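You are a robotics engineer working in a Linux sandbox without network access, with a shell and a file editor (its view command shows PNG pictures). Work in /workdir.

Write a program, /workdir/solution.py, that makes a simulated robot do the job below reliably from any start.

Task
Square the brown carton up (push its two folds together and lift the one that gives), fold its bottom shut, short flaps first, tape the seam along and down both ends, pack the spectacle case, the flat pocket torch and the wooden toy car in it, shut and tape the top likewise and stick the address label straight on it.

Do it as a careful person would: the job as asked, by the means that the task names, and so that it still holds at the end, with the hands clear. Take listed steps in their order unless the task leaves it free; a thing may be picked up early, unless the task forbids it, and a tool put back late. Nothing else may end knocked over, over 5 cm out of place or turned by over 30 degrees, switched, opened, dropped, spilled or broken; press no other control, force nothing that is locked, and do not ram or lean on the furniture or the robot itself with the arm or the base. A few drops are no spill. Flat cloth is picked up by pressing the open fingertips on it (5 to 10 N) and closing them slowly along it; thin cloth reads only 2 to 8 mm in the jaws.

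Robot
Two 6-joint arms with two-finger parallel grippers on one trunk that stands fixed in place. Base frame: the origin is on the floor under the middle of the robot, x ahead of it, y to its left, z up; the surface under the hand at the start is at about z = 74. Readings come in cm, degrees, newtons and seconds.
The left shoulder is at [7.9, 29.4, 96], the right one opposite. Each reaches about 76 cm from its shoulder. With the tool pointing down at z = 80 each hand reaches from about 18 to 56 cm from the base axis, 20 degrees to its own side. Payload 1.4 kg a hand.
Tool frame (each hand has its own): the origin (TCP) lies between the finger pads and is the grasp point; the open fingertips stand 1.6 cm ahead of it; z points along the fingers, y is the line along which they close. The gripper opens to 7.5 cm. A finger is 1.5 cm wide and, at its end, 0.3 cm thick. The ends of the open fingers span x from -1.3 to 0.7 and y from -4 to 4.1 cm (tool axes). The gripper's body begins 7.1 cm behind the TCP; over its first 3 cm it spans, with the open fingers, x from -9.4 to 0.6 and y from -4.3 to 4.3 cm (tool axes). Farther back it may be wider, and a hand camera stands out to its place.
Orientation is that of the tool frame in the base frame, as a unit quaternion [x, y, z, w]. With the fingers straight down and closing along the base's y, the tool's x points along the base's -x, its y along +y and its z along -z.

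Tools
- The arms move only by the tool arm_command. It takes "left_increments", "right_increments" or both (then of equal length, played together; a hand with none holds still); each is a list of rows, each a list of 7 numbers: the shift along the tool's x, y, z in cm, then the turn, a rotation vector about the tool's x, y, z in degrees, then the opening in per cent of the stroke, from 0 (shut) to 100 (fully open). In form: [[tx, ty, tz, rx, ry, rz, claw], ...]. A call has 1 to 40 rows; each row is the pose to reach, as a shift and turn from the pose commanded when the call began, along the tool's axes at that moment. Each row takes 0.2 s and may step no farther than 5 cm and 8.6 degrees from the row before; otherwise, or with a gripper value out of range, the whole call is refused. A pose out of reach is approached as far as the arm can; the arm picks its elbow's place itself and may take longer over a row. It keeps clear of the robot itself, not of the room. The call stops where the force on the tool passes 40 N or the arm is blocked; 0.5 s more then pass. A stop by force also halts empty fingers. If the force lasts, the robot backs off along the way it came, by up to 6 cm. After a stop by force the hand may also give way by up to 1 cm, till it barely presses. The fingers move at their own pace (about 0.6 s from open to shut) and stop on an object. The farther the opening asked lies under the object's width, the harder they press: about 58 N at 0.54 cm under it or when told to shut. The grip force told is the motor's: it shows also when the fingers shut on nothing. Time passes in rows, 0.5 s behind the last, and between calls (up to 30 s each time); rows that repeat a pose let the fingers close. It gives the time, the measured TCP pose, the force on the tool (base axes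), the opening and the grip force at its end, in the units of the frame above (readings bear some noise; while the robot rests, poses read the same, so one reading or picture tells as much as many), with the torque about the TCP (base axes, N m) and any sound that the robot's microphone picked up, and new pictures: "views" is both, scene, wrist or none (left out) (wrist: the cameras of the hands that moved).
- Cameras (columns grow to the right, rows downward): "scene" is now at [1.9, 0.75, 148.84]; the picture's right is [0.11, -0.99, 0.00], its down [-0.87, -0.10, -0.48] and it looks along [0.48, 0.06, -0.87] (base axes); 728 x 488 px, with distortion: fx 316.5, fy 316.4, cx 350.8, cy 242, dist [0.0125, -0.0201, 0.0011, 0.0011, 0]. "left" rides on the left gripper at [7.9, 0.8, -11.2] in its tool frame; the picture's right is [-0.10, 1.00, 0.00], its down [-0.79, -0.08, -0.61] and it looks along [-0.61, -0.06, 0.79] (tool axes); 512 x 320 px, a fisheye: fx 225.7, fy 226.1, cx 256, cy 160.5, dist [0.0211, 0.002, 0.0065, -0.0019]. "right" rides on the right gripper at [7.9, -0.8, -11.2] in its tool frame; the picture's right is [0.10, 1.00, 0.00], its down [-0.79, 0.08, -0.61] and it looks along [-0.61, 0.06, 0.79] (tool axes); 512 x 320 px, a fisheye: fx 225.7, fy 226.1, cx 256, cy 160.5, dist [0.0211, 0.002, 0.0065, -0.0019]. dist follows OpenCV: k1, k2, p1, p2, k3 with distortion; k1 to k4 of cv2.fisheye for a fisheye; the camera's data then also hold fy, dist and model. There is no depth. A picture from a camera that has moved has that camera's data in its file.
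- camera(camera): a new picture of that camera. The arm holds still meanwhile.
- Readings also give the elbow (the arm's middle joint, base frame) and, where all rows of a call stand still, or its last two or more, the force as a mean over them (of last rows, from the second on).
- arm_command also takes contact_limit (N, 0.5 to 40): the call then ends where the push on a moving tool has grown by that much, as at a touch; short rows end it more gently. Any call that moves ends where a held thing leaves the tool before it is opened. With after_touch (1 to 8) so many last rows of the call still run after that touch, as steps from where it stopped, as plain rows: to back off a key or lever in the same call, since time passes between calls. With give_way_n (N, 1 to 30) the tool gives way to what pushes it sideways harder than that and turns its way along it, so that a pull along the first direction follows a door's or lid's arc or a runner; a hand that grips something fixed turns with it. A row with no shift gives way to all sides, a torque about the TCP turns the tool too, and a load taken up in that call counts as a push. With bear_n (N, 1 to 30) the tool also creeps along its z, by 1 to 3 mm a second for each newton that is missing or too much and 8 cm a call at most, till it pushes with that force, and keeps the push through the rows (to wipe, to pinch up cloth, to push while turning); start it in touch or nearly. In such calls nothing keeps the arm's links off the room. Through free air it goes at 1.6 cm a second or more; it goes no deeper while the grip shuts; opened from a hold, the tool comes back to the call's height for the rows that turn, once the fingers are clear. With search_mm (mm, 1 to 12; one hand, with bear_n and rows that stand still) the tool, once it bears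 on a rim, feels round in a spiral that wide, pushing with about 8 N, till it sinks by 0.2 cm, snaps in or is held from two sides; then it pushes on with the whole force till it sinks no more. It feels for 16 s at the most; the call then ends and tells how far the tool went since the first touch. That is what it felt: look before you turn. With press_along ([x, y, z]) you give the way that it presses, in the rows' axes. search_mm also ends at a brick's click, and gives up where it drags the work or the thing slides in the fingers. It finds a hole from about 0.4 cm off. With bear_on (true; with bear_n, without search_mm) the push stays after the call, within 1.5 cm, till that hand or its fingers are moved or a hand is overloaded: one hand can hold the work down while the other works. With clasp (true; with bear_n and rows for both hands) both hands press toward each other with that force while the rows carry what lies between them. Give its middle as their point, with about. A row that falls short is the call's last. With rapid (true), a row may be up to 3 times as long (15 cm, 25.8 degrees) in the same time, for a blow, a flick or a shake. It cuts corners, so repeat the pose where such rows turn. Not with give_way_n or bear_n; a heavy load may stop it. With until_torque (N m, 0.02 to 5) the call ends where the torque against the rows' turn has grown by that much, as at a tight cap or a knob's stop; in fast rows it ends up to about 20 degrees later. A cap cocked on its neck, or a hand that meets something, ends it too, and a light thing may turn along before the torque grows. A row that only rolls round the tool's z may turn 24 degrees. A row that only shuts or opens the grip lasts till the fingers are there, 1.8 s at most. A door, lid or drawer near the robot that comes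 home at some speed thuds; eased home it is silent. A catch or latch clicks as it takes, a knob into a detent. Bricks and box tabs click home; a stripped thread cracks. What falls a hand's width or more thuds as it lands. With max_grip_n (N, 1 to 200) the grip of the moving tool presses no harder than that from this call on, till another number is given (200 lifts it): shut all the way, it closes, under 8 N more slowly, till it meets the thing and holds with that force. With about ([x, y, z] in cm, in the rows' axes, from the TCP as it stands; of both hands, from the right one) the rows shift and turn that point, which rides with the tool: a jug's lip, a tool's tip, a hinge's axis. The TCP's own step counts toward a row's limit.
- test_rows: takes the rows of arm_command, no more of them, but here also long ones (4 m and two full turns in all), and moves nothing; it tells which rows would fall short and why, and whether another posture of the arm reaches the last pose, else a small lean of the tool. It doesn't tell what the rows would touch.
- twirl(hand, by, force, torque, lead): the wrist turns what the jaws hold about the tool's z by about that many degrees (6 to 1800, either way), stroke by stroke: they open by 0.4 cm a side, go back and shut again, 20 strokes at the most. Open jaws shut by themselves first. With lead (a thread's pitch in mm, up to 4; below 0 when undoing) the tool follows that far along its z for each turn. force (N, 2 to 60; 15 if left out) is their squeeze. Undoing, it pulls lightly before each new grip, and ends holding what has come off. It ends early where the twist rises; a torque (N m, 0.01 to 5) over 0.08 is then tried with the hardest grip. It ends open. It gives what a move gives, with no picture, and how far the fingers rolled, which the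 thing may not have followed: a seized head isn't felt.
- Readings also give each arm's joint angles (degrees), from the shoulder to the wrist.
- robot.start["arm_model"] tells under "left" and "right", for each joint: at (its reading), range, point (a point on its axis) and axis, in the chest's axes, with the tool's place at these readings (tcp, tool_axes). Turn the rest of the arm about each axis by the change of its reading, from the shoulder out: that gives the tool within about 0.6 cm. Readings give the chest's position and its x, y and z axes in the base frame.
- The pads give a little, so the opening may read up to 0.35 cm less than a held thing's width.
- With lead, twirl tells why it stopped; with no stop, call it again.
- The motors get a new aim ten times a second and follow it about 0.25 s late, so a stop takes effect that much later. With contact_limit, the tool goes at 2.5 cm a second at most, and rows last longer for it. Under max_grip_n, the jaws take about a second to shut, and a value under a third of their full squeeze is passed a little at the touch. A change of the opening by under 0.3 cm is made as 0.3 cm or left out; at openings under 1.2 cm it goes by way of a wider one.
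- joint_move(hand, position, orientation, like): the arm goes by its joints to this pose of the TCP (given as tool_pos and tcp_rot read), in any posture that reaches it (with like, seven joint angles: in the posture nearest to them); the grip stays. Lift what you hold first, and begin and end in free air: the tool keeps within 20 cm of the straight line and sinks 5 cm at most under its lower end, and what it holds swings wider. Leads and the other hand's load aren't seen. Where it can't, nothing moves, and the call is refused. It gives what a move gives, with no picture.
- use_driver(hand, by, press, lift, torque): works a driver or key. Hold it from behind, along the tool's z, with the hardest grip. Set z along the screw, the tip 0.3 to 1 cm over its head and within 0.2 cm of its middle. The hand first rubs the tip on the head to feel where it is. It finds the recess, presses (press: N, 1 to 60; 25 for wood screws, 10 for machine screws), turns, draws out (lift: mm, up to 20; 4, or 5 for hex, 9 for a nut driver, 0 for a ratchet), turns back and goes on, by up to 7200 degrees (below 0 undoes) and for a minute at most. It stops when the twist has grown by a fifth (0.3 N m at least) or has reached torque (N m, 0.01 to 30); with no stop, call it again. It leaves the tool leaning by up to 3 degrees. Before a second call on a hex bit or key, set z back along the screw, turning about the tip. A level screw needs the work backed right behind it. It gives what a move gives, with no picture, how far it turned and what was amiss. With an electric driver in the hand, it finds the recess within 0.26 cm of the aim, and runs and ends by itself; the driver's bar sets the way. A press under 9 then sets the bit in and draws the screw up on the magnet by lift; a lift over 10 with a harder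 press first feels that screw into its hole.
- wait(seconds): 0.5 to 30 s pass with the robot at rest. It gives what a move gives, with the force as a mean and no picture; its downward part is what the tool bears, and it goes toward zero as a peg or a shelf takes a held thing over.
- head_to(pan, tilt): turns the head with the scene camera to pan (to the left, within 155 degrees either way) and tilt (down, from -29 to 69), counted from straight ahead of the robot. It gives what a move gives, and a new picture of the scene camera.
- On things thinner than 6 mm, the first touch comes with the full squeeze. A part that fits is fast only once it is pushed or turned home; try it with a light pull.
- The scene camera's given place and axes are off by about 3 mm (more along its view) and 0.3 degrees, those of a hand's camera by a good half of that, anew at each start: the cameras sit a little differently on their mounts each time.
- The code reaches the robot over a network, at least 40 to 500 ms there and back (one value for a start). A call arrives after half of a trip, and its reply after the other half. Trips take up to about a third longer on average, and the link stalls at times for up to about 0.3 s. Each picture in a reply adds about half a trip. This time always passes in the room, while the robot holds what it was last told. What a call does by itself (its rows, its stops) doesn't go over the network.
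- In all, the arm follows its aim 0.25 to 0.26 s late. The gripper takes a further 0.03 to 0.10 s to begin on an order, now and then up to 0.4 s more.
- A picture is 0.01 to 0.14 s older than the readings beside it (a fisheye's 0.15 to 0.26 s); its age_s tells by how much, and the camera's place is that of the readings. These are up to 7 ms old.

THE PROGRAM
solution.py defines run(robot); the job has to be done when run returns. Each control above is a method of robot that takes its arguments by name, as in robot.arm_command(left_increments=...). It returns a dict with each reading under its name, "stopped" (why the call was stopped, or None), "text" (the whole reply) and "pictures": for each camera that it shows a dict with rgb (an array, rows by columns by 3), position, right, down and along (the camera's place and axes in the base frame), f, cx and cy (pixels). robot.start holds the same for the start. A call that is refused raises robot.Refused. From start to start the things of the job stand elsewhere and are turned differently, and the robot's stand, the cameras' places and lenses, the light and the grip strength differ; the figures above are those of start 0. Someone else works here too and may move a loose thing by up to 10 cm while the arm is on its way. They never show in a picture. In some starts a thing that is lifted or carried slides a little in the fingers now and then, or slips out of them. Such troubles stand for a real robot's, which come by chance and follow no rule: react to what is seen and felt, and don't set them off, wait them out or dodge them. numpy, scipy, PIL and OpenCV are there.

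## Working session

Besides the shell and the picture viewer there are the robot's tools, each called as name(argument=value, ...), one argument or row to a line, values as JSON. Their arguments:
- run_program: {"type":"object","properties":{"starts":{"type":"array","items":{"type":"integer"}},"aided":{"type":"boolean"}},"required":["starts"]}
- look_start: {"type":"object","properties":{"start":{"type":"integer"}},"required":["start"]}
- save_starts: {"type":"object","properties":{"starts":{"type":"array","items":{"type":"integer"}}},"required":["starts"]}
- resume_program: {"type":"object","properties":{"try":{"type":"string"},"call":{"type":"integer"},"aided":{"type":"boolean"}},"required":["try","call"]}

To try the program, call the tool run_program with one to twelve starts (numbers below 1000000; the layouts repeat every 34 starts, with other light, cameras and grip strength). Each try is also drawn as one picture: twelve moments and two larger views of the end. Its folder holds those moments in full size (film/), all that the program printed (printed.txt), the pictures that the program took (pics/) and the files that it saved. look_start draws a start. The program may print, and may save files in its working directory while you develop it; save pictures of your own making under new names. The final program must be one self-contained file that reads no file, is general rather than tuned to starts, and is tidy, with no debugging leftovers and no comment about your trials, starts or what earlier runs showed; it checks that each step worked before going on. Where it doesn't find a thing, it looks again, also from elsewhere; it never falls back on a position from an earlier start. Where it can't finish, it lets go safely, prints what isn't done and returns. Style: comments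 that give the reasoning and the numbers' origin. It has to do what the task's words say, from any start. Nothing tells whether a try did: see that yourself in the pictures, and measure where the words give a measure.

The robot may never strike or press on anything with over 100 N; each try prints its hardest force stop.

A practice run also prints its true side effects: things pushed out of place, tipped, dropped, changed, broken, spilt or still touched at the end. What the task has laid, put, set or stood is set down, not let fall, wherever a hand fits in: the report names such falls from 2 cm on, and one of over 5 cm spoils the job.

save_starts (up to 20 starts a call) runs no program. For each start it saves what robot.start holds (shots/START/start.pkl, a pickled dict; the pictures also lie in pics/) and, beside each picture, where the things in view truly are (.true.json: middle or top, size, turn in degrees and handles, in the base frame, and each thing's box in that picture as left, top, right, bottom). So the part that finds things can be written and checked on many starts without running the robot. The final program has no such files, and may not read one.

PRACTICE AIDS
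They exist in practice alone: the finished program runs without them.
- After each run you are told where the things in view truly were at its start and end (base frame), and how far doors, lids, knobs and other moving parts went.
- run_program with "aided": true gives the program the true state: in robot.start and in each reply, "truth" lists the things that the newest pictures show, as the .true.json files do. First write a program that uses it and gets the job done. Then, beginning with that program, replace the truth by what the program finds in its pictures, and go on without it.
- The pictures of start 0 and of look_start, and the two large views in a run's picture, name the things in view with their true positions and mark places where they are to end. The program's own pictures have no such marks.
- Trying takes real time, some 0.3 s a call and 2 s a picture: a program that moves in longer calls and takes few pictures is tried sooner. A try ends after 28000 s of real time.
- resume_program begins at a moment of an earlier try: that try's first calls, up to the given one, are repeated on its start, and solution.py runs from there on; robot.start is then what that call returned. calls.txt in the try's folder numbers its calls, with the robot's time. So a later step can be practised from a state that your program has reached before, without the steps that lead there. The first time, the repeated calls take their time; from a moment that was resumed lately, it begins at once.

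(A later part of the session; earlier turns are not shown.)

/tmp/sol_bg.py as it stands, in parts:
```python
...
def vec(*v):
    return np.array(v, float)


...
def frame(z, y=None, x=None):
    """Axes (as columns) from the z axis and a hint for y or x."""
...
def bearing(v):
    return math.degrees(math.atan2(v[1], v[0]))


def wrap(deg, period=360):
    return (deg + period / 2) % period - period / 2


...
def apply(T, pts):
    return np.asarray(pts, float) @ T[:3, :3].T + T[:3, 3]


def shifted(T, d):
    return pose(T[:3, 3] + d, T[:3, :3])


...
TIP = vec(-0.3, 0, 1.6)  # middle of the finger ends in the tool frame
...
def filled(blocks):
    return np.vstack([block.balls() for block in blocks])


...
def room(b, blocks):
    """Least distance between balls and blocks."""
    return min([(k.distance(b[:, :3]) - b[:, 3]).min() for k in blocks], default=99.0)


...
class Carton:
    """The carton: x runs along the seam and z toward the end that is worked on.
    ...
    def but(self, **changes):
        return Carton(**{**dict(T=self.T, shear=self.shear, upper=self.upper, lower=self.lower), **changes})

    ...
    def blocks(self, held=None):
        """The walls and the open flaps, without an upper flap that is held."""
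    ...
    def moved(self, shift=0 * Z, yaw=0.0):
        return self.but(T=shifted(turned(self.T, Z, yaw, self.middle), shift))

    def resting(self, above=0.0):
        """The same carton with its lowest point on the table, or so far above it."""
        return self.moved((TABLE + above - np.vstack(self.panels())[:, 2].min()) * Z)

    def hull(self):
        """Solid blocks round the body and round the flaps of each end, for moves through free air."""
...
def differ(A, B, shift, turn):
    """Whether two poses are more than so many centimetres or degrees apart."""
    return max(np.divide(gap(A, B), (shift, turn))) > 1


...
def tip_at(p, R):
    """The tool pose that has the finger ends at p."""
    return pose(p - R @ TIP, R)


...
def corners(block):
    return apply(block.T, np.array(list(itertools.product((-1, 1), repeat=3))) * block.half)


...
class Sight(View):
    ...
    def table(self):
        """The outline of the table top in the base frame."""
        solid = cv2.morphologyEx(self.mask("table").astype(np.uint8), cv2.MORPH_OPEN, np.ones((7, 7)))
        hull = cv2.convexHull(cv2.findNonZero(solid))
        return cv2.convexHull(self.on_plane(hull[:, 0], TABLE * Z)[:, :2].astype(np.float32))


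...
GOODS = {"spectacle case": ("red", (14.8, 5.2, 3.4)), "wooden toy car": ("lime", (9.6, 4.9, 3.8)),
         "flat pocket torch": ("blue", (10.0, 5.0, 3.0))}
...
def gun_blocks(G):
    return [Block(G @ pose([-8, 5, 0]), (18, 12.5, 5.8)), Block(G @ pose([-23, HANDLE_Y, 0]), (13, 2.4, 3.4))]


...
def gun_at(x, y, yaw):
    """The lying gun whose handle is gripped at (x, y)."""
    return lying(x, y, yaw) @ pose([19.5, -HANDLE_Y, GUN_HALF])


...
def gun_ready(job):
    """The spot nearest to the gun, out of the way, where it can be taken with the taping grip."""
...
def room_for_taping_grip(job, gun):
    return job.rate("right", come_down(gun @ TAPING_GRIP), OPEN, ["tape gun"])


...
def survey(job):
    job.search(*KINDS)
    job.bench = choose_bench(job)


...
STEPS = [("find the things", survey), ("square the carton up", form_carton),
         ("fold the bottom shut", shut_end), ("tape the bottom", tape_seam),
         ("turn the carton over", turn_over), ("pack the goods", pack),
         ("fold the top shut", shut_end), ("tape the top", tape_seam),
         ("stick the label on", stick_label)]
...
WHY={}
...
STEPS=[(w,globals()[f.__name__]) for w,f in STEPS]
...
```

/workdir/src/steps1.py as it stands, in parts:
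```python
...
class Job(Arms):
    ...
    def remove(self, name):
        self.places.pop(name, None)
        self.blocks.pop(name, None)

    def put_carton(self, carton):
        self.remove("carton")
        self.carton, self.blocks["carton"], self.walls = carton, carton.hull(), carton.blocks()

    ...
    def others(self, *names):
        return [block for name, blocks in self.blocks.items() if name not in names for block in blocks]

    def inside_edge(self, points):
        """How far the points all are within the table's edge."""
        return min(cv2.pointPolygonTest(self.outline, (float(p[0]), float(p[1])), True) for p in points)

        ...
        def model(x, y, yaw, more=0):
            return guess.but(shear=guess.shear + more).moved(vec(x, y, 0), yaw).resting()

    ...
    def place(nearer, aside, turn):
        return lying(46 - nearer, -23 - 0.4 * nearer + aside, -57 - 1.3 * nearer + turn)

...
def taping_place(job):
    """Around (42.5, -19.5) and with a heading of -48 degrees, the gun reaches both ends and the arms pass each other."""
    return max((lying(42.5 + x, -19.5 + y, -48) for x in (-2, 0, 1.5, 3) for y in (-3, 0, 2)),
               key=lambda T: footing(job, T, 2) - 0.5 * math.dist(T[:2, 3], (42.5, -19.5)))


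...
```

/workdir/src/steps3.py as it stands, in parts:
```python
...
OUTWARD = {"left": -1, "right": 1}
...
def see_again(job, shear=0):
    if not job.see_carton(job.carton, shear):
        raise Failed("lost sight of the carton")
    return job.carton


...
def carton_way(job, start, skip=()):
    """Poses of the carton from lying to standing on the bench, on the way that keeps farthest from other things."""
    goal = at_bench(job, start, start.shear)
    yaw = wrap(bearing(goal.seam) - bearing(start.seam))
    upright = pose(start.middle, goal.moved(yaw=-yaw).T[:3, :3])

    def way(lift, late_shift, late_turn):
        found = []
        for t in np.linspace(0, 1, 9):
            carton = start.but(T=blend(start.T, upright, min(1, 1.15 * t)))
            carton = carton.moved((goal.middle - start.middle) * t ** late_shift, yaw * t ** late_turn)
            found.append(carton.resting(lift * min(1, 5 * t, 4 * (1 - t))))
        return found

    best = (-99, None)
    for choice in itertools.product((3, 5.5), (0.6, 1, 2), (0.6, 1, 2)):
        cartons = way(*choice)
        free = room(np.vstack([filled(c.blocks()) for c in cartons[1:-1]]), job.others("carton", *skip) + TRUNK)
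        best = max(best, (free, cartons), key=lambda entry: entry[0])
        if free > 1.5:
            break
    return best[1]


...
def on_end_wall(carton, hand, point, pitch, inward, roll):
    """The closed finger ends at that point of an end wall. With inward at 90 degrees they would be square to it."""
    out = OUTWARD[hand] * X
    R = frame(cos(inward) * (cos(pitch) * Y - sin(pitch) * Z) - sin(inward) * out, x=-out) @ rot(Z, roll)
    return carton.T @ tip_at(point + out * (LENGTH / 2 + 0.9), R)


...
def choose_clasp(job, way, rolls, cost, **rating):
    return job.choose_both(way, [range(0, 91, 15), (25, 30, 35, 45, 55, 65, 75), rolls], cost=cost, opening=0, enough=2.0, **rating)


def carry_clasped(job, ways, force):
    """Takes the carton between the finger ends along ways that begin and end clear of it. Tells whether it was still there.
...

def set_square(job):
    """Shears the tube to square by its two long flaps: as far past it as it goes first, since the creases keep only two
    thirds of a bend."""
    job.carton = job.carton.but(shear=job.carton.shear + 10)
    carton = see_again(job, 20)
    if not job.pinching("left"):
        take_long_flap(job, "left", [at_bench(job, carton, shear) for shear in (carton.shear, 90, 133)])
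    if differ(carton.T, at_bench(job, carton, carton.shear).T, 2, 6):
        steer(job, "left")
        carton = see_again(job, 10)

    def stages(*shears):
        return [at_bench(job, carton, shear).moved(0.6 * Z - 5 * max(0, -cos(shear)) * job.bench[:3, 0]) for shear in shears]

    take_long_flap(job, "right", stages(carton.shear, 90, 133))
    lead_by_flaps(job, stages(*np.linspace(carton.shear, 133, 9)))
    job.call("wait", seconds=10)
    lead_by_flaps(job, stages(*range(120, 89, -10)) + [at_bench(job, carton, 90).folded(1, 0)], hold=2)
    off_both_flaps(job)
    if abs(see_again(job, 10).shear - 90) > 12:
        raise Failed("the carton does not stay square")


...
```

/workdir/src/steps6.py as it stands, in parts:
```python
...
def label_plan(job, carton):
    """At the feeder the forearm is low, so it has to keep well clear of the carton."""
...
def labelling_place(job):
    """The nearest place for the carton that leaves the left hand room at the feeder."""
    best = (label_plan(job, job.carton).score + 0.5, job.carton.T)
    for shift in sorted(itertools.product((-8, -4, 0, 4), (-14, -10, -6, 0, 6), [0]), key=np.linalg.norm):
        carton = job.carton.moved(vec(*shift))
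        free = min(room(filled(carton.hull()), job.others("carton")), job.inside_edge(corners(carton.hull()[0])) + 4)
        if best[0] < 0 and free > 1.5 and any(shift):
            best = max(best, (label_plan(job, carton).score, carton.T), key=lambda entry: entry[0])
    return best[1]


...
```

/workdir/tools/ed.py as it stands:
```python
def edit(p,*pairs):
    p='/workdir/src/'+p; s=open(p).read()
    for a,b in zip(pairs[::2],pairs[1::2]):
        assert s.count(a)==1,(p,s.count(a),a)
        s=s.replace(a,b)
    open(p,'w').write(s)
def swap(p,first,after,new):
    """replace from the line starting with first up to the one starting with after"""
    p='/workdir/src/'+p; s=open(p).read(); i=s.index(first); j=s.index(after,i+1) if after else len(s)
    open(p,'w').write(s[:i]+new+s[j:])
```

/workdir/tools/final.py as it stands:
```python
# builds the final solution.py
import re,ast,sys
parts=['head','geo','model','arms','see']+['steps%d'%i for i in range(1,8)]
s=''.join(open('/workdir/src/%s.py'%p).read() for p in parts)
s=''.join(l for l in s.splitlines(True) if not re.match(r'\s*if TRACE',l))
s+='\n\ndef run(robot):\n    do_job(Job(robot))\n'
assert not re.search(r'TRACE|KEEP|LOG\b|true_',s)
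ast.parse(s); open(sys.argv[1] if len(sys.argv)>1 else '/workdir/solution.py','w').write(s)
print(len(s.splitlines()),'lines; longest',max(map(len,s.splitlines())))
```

```bash
cd /workdir; cat > src/e48.py <<'E'

def main(job):
    survey(job); job.remove('carton')
    for n in GOODS: job.remove(n)
    job.put_carton(Carton(taping_place(job),90,[90]*4,[90]*4).resting()); C=job.carton
    print('plan -9',C.middle,job.places['leaflet'][:2,3],job.places['tape gun'][:2,3])
    for y in range(30,-25,-4):
        row=[]
        for x in (-12,-8,-4,0,4,8):
            best=-99
            for yaw in (0,):
                c=C.moved(vec(x,y,0),yaw)
                free=min(room(filled(c.hull()),job.others('carton','tape gun')),job.inside_edge(corners(c.hull()[0]))+4)
                best=max(best,label_plan(job,c).score if free>1.5 else -99)
            row.append('%6.1f'%best)
        print('plan -9 y',y,*row)
E
./build e48; ./py tools/dry.py -v 22 6 | cut -c1-120; grep -n "def choose_clasp" -B14 -A40 src/steps3.py | head -80
```

```text
22: t8 calls 3 cpu 2 bench 43 -24 -61 moves 0
   == survey #2 t8 cpu0
   plan -9 [ 40.5 -22.5  79.4] [ 80.4 -42.2] [ 66.3 -67.9]
   plan -9 y 30  -99.0  -99.0   -4.9   -0.7   -4.9   -2.0
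   plan -9 y 26  -99.0  -99.0   -8.4   -4.9   -6.7  -99.0
   plan -9 y 22  -99.0  -99.0  -11.0  -10.1  -99.0  -99.0
   plan -9 y 18  -99.0  -99.0  -11.0  -99.0  -99.0  -99.0
   plan -9 y 14  -99.0  -99.0  -13.5  -99.0  -99.0  -99.0
   plan -9 y 10  -99.0  -99.0  -15.3  -16.8  -99.0  -99.0
   plan -9 y 6  -99.0  -99.0  -13.9  -16.2  -99.0  -99.0
   plan -9 y 2  -99.0  -99.0  -11.3  -13.9  -16.2  -99.0
   plan -9 y -2  -99.0  -99.0  -10.7  -11.3  -13.9  -15.5
   plan -9 y -6  -99.0  -99.0   -6.8   -6.7   -9.2   -9.5
   plan -9 y -10  -99.0  -99.0   -3.5   -6.3   -6.3   -6.3
   plan -9 y -14  -99.0  -99.0   -0.1   -4.2   -6.2   -4.2
   plan -9 y -18  -99.0  -99.0    0.8    0.8   -1.1   -2.3
   plan -9 y -22  -99.0  -99.0    1.4   -0.4   -6.3  -14.3
6: t8 calls 3 cpu 2 bench 46 -23 -57 moves 0
   == survey #2 t8 cpu0
   plan -9 [ 42.5 -19.5  79.4] [ 80.2 -42.4] [ 62.4 -70.4]
   plan -9 y 30  -99.0   -2.9   -1.2   -2.8   -1.9  -99.0
   plan -9 y 26  -99.0   -2.5   -7.7   -9.2  -99.0  -99.0
   plan -9 y 22  -99.0   -8.6  -11.3  -99.0  -99.0  -99.0
   plan -9 y 18  -99.0  -11.2  -15.0  -99.0  -99.0  -99.0
   plan -9 y 14  -99.0   -4.6  -11.9  -99.0  -99.0  -99.0
   plan -9 y 10  -99.0   -0.5   -5.3  -99.0  -99.0  -99.0
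   plan -9 y 6  -99.0   -0.5   -0.5   -6.1  -99.0  -99.0
   plan -9 y 2  -99.0   -0.4   -0.5   -0.5   -4.2  -99.0
   plan -9 y -2  -99.0    0.8   -0.4   -0.3    0.2    1.1
   plan -9 y -6  -99.0    1.1    0.8    0.2    1.2    1.2
   plan -9 y -10  -99.0    1.6    1.8    1.2    1.2    1.7
   plan -9 y -14  -99.0    1.6    1.8    2.0    2.0    2.0
   plan -9 y -18  -99.0    1.6    1.8    2.0    1.7    0.7
   plan -9 y -22  -99.0    1.2    1.7    1.7   -0.3   -8.8
451-    job.put_carton(goal)
452-
453-
454-def on_end_wall(carton, hand, point, pitch, inward, roll):
455-    """The closed finger ends at that point of an end wall. With inward at 90 degrees they would be square to it."""
456-    out = OUTWARD[hand] * X
457-    R = frame(cos(inward) * (cos(pitch) * Y - sin(pitch) * Z) - sin(inward) * out, x=-out) @ rot(Z, roll)
458-    return carton.T @ tip_at(point + out * (LENGTH / 2 + 0.9), R)
459-
460-
461-def squeezing(hand, T, push):
462-    return loaded(hand, T, (push, apply(T, TIP)))
463-
464-
465:def choose_clasp(job, way, rolls, cost, **rating):
466-    return job.choose_both(way, [range(0, 91, 15), (25, 30, 35, 45, 55, 65, 75), rolls], cost=cost, opening=0, enough=2.0, **rating)
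467-
468-
469-def carry_clasped(job, ways, force):
470-    """Takes the carton between the finger ends along ways that begin and end clear of it. Tells whether it was still there.
471-
472-    A stiff hand's push changes by all its size within the error of its place, so the squeeze is put right by its reading.
473-    """
474-    def inward(hand, i):
475-        return unit(apply(ways[other(hand)][i], TIP) - apply(ways[hand][i], TIP))
476-
477-    def command(hand, i, push, nearer):
478-        return shifted(squeezing(hand, ways[hand][i], push * inward(hand, i)), nearer * inward(hand, i))
479-
480-    def squeeze(*stages, hold=0):
481-        job.glide(**{h: [command(h, *stage) for stage in stages] for h in HANDS}, step=0.7, hold=hold)
482-        return -np.mean([job.force(h) @ inward(h, 1) for h in HANDS])
483-
484-    for hand in HANDS:
485-        job.opening[hand] = 0
486-        job.travel(hand, ways[hand][0])
487-    if not still_there(job):
488-        return False
489-    give = np.mean([inward(h, 1) @ (apply(command(h, 1, force, 0), TIP) - apply(ways[h][1], TIP)) for h in HANDS]) / force
490-    free, nearer, last = squeeze((1, 0, -1.3), hold=2), 0.0, len(ways["left"]) - 2
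491-    for _ in range(5):
492-        lacking = force + free - squeeze((1, force, nearer), hold=2)
493-        if TRACE: print("   clasp %.1f lacking %.1f nearer %.1f give %.2f" % (free, lacking, nearer, give))
494-        if lacking < force / 4:
495-            break
496-        nearer += np.clip(give * lacking, 0.25, 0.7)
497-    squeeze(*[(i, force, nearer) for i in range(2, last + 1)], (last, 0, 0))
498-    job.glide(**{hand: ways[hand][-1:] for hand in HANDS}, step=1.2)
499-    return True
500-
501-
502-def slide_to(job, place, shift, turn):
503-    """Slides the standing carton between two finger ends, unless it is within so many centimetres and degrees of the place.
504-
505-    The carton lines up with where the finger ends truly are, so a further try aims off by as much as the last one missed.
```

```bash
cd /workdir; python3 - <<'E'
exec(open('/workdir/tools/ed.py').read())
swap('steps3.py','def slide_to(','def set_square(','''def slide_plan(job, aim):
    carton = job.carton

    def way(hand, *slope):
        T, there = [on_end_wall(c, hand, 0 * Z, *slope) for c in (carton, aim)]
        there = tip_at(apply(there, TIP), T[:3, :3])
        return [shifted(T, 3 * OUTWARD[hand] * carton.seam), T, there, shifted(there, 3 * OUTWARD[hand] * aim.seam + 2 * Z)]

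    return choose_clasp(job, way, (0, 90, -90, 180), lambda pitch, inward, roll: 0.01 * (75 - inward),
                        work=[carton.blocks()] * 2 + [aim.blocks()] * 2, skip=["carton"])


def slide_to(job, place, shift, turn):
    """Slides the standing carton between two finger ends, unless it is within so many centimetres and degrees of the place.

    The carton lines up with where the finger ends truly are, so a further try aims off by as much as the last one missed.
    """
    goal = aim = job.carton.but(T=place).resting()
    for _ in range(4):
        if not differ(job.carton.T, goal.T, shift, turn):
            return
        plan = slide_plan(job, aim)
        if plan.score < -1.5:
            return
        if carry_clasped(job, plan.way, 9):
            job.put_carton(goal)
            aim = aim.moved(yaw=np.clip(wrap(bearing(goal.seam) - bearing(see_again(job).seam)), -8, 8))


''')
edit('steps6.py','(-14, -10, -6, 0, 6), [0])','(-22, -18, -14, -10, -6, 0, 6), [0])',
'''            best = max(best, (label_plan(job, carton).score, carton.T), key=lambda entry: entry[0])
''','''            score = label_plan(job, carton).score
            if score > best[0] and slide_plan(job, carton).score > -1.5:
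                best = (score, carton.T)
''')
E
./build e40; LIM=0 ./py tools/dry.py -v 22 12 2>&1 | grep -E "^[0-9]+:|plan -|FAILED|label" | cut -c1-200
```

```text
22: t1221 calls 565 cpu 46 bench 43 -24 -61 moves 4 open 35 -35 -85 -> 38 -30 -119
   plan -0.7 reach the carton's folds ((28, 40, 0, 0), (20, 0, 0, 0)) l label@7=-0.1 r q3=80@0=1.5
   plan -1.0 stand the carton up (25, 6, -70, 6.2) l work6/ball23@8=-0.3
   plan -6.3 reach the label (-1, -30, 20, 20) l work1/ball40@0=-4.8
   Trouble: found no way to reach the label
   FAILED Failed('found no way to reach the label') ['stick_label:2809', 'lay_label:2781', 'take_label:2758']
12: t1325 calls 619 cpu 36 bench 38 -26 -67 moves 6 open 37 -21 -73 -> 38 -10 -119
   plan -1.2 reach the carton's folds ((28, 10, 0, 0), (20, 0, 0, 0)) l label@7=-1.1 r own@5=0.4
   plan -1.5 stand the carton up (25, 6, -75, 7) l own@0=0.0
   plan -0.1 hold the short flaps (16, 20, 1) r work10/ball38@3=0.6
   plan -2.1 take a long flap by its end (9.0, 90) l own@5=-0.5
   plan -0.1 hold the short flaps (16, 20, 1) r work7/ball38@3=0.6
   plan -0.1 take a long flap by its end (9.0, 86) l work3/ball8@3=0.1
   plan 0.9 reach the label (1, -15, 20, 20) l work1/ball38@0=2.2
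   == take_label #566 t1220 cpu34
   == lay_label #569 t1226 cpu35
   plan 1.4 press the label on (60, 100, 180) r mate@4=1.8
   == stick_label #597 t1306 cpu36
   The carton is packed, taped and labelled.
```

```bash
cd /workdir; cat > src/e48.py <<'E'

def main(job):
    survey(job); job.remove('carton')
    for n in GOODS: job.remove(n)
    job.put_carton(Carton(taping_place(job),90,[90]*4,[90]*4).resting()); C=job.carton
    g=job.places['tape gun']; spot=gun_at(*gun_ready(job).choice); print('plan -9',gun_ready(job).choice,room_for_taping_grip(job,g))
    for y in (-14,-18,-22,30,34,38):
        for x in (-8,-4,0,4,8):
            for yaw in (0,-25,25):
                c=C.moved(vec(x,y,0),yaw)
                free=min(room(filled(c.hull()),job.others('carton','tape gun')),job.inside_edge(corners(c.hull()[0]))+4)
                if free>1.5:
                    s=label_plan(job,c).score
                    if s>-1.5:
                        p=slide_plan(job,c)
                        print('plan -9',x,y,yaw,'gun %.1f label %.1f slide %.1f'%(room(filled(c.hull()),gun_blocks(spot)),s,p.score),*[WHY.get(id(w),'--')[1] for w in (p.way or {}).values()])
E
./build e48; ./py tools/dry.py -v 22 | cut -c1-120
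```

```text
22: t8 calls 3 cpu 15 bench 43 -24 -61 moves 0
   == survey #2 t8 cpu0
   plan -9 (44, -68, 20) -3.538959899625837
   plan -9 -8 -14 -25 gun 13.7 label -0.6 slide -0.3 l own@2=0.2 r q3=82@3=1.0
   plan -9 -4 -14 0 gun 10.7 label -0.1 slide -1.5 l own@2=-0.3 r q3=89@3=-0.2
   plan -9 -4 -14 25 gun 10.4 label 0.4 slide -9.2 l own@2=-2.2 r work0/ball9@2=-1.7
   plan -9 0 -14 25 gun 9.0 label 0.5 slide -5.1 l work6/ball22@2=-1.9 r work0/ball24@2=-2.7
   plan -9 4 -14 25 gun 7.6 label -0.9 slide -13.5 l own@0=1.2 r reach@3=-3.3
   plan -9 -8 -18 -25 gun 10.0 label 0.8 slide -2.4 l own@2=0.2 r q3=90@3=-0.5
   plan -9 -4 -18 0 gun 7.6 label 0.8 slide -15.8 l own@2=-1.0 r q3=107@3=-3.8
   plan -9 -4 -18 -25 gun 8.6 label -0.1 slide -11.0 l own@0=1.2 r q3=101@3=-2.6
   plan -9 -4 -18 25 gun 6.6 label 0.5 slide -12.1 l own@2=-2.9 r work0/ball24@2=-2.7
   plan -9 0 -18 0 gun 5.4 label 0.8 slide -16.0 l own@0=1.2 r reach@3=-3.9
   plan -9 0 -18 25 gun 5.2 label 0.8 slide -11.9 l reach@2=-1.6 r reach@3=-2.8
   plan -9 4 -18 0 gun 4.0 label -1.1 slide -27.5 l own@0=1.2 r reach@3=-6.8
   plan -9 4 -18 25 gun 3.9 label 0.5 slide -23.8 l reach@2=-0.5 r reach@3=-5.8
   plan -9 8 -18 25 gun 2.5 label 0.1 slide -36.2 l reach@2=-1.1 r reach@3=-8.9
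   plan -9 -8 -22 -25 gun 6.2 label -0.6 slide -16.7 l reach@2=-0.7 r q3=108@3=-4.0
   plan -9 -4 -22 0 gun 4.7 label 1.4 slide -16.8 l own@2=-1.9 r reach@3=-4.1
   plan -9 -4 -22 25 gun 2.8 label 0.5 slide -17.6 l reach@2=-4.3 r q3=105@3=-3.4
   plan -9 0 -22 0 gun 2.0 label -0.4 slide -27.4 l reach@2=0.0 r reach@3=-6.7
   plan -9 0 -22 25 gun 1.5 label 0.3 slide -23.2 l own@3=-2.4 r reach@3=-5.7
   plan -9 -4 30 25 gun 51.7 label -0.7 slide -9.1 l own@2=-2.2 r work0/ball9@2=1.0
   plan -9 0 30 0 gun 50.5 label -0.7 slide 1.3 l q5=108@3=1.8 r work0/ball4@1=2.9
   plan -9 0 30 25 gun 50.5 label -0.8 slide -2.1 l work6/ball22@2=-1.6 r q3=85@0=0.5
   plan -9 4 30 -25 gun 51.6 label 0.3 slide 1.2 l own@0=1.7 r work0/ball4@1=2.9
   plan -9 4 30 25 gun 49.7 label 1.6 slide -0.8 l work6/ball4@1=2.3 r work0/ball9@2=-0.4
   plan -9 8 30 25 gun 49.1 label 1.6 slide -2.7 l work6/ball4@1=2.3 r work9/ball30@2=-2.3
   plan -9 -8 34 -25 gun 58.9 label -0.5 slide -0.3 l own@2=0.2 r work0/ball4@1=2.9
   plan -9 -4 34 0 gun 55.6 label 0.2 slide -1.5 l own@2=-0.3 r work0/ball4@1=2.9
   plan -9 -4 34 -25 gun 57.8 label -0.5 slide 1.2 l own@0=1.7 r work0/ball4@1=2.9
   plan -9 -4 34 25 gun 55.5 label 0.3 slide -9.1 l own@2=-2.2 r work0/ball9@2=1.0
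   plan -9 0 34 0 gun 54.3 label 1.6 slide 1.2 l own@0=1.7 r work0/ball4@1=2.9
   plan -9 0 34 -25 gun 56.6 label -1.0 slide 1.2 l own@0=1.7 r work0/ball4@1=2.9
   plan -9 0 34 25 gun 54.4 label 1.4 slide -2.1 l work6/ball22@2=-1.6 r reach@3=0.6
   plan -9 4 34 0 gun 53.0 label 1.6 slide 1.2 l own@0=1.7 r label@2=2.3
   plan -9 4 34 -25 gun 55.4 label 1.6 slide 1.2 l own@0=1.7 r work0/ball4@1=2.9
   plan -9 4 34 25 gun 53.6 label 1.6 slide -0.8 l q5=107@2=2.2 r work0/ball9@2=-0.4
   plan -9 8 34 0 gun 52.1 label 1.6 slide 0.7 l own@0=1.7 r label@3=1.2
   plan -9 8 34 -25 gun 54.3 label 0.8 slide 1.2 l own@0=1.7 r work0/ball3@2=2.2
   plan -9 8 34 25 gun 53.1 label 1.6 slide -3.2 l own@0=1.2 r label@2=-2.7
   plan -9 -8 38 -25 gun 62.8 label -0.5 slide -0.3 l own@2=0.2 r work0/ball4@1=2.9
   plan -9 -4 38 0 gun 59.4 label 1.6 slide -1.5 l own@2=-0.3 r work0/ball4@1=2.9
   plan -9 -4 38 -25 gun 61.6 label -0.5 slide 1.2 l own@0=1.7 r work0/ball4@1=2.9
   plan -9 -4 38 25 gun 59.3 label 0.8 slide -9.1 l own@2=-2.2 r work0/ball19@2=0.9
   plan -9 0 38 0 gun 58.0 label 1.6 slide 1.2 l own@0=1.7 r work0/ball4@1=2.9
   plan -9 0 38 -25 gun 60.4 label 1.1 slide 1.2 l own@0=1.7 r work0/ball4@1=2.9
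   plan -9 0 38 25 gun 58.3 label 1.4 slide -2.1 l work6/ball22@2=-1.6 r work0/ball19@2=0.9
   plan -9 4 38 0 gun 56.9 label 1.6 slide 1.2 l own@0=1.7 r work0/ball4@1=2.9
   plan -9 4 38 -25 gun 59.2 label -0.1 slide 1.2 l own@0=1.7 r work0/ball4@1=2.9
   plan -9 4 38 25 gun 57.6 label 1.6 slide -0.3 l q2=80@3=0.9 r label@3=0.1
   plan -9 8 38 0 gun 56.0 label 1.6 slide 0.6 l own@0=1.7 r label@3=1.1
   plan -9 8 38 25 gun 57.1 label 1.6 slide -1.9 l own@0=1.2 r label@3=-1.4
```

```bash
cd /workdir; python3 - <<'E'
exec(open('/workdir/tools/ed.py').read())
edit('steps6.py','''    for shift in sorted(itertools.product((-8, -4, 0, 4), (-22, -18, -14, -10, -6, 0, 6), [0]), key=np.linalg.norm):
        carton = job.carton.moved(vec(*shift))
''','''    moves = itertools.product((-8, -6, -4, 0, 4), (-17, -14, -10, -6, 0, 6), (0, -13, -25))
    for x, y, yaw in sorted(moves, key=lambda move: np.linalg.norm(move * vec(1, 1, 0.5)))[1:]:
        carton = job.carton.moved(vec(x, y, 0), yaw)
''','free > 1.5 and any(shift):','free > 1.5:')
E
./build e40; LIM=0 ./py tools/dry.py -v 22 6 2>&1 | grep -E "^[0-9]+:|plan -|FAILED|label" | cut -c1-200
cat > src/head.py <<'E'
"""Forms, packs, tapes and labels a folding carton with two arms.

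The steps are listed in STEPS, near the end. The head's camera finds the things by their colours and fits their outlines.
Each move is chosen from many slopes of the hand by the room that it leaves, in a model of the arms and the table. The
joints are soft, so the hands feel for the card, and each step is checked by sight or sound and repeated if need be.

Lengths are in centimetres, angles in degrees and forces in newtons. A pose is a 4 x 4 matrix in the base frame. The sizes
of the things and of the hand were measured in the cameras' pictures; the arms' sizes are those of the robot's arm model.
"""
E
python3 tools/final.py /tmp/final.py; awk 'length>128' /tmp/final.py | wc -l
```

```text
22: t1343 calls 617 cpu 57 bench 43 -24 -61 moves 5 open 35 -35 -85 -> 38 -30 -119
   plan -0.7 reach the carton's folds ((28, 40, 0, 0), (20, 0, 0, 0)) l label@7=-0.1 r q3=80@0=1.5
   plan -1.0 stand the carton up (25, 6, -70, 6.2) l work6/ball23@8=-0.3
   plan 0.8 reach the label (1, -30, 10, 20) l reach@1=2.7
   == take_label #569 t1235 cpu55
   == lay_label #572 t1243 cpu56
   plan 1.6 press the label on (70, 100, 90) r q3=79@0=1.8
   == stick_label #600 t1323 cpu57
   The carton is packed, taped and labelled.
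6: t1273 calls 584 cpu 51 bench 46 -23 -57 moves 4 open 36 -26 -94 -> 47 -34 -100
   plan -0.9 reach the carton's folds ((20, 40, 0, 3), (28, 10, 0, 3)) l wooden toy car@1=0.3 r q3=68@6=4.0
   plan -0.3 stand the carton up (25, 6, -70, 7) l work11/ball23@2=1.1
   plan 0.1 reach the label (-1, -30, 30, 20) l work1/ball40@1=1.9
   == take_label #537 t1168 cpu49
   == lay_label #540 t1173 cpu49
   plan 1.4 press the label on (60, 100, 180) r mate@4=1.8
   == stick_label #568 t1253 cpu50
   The carton is packed, taped and labelled.
2930 lines; longest 144
21
```

```bash
cd /workdir; ./build e40; rm -rf /tmp/src_081; cp -r src /tmp/src_081
```

```text
(no output)
```

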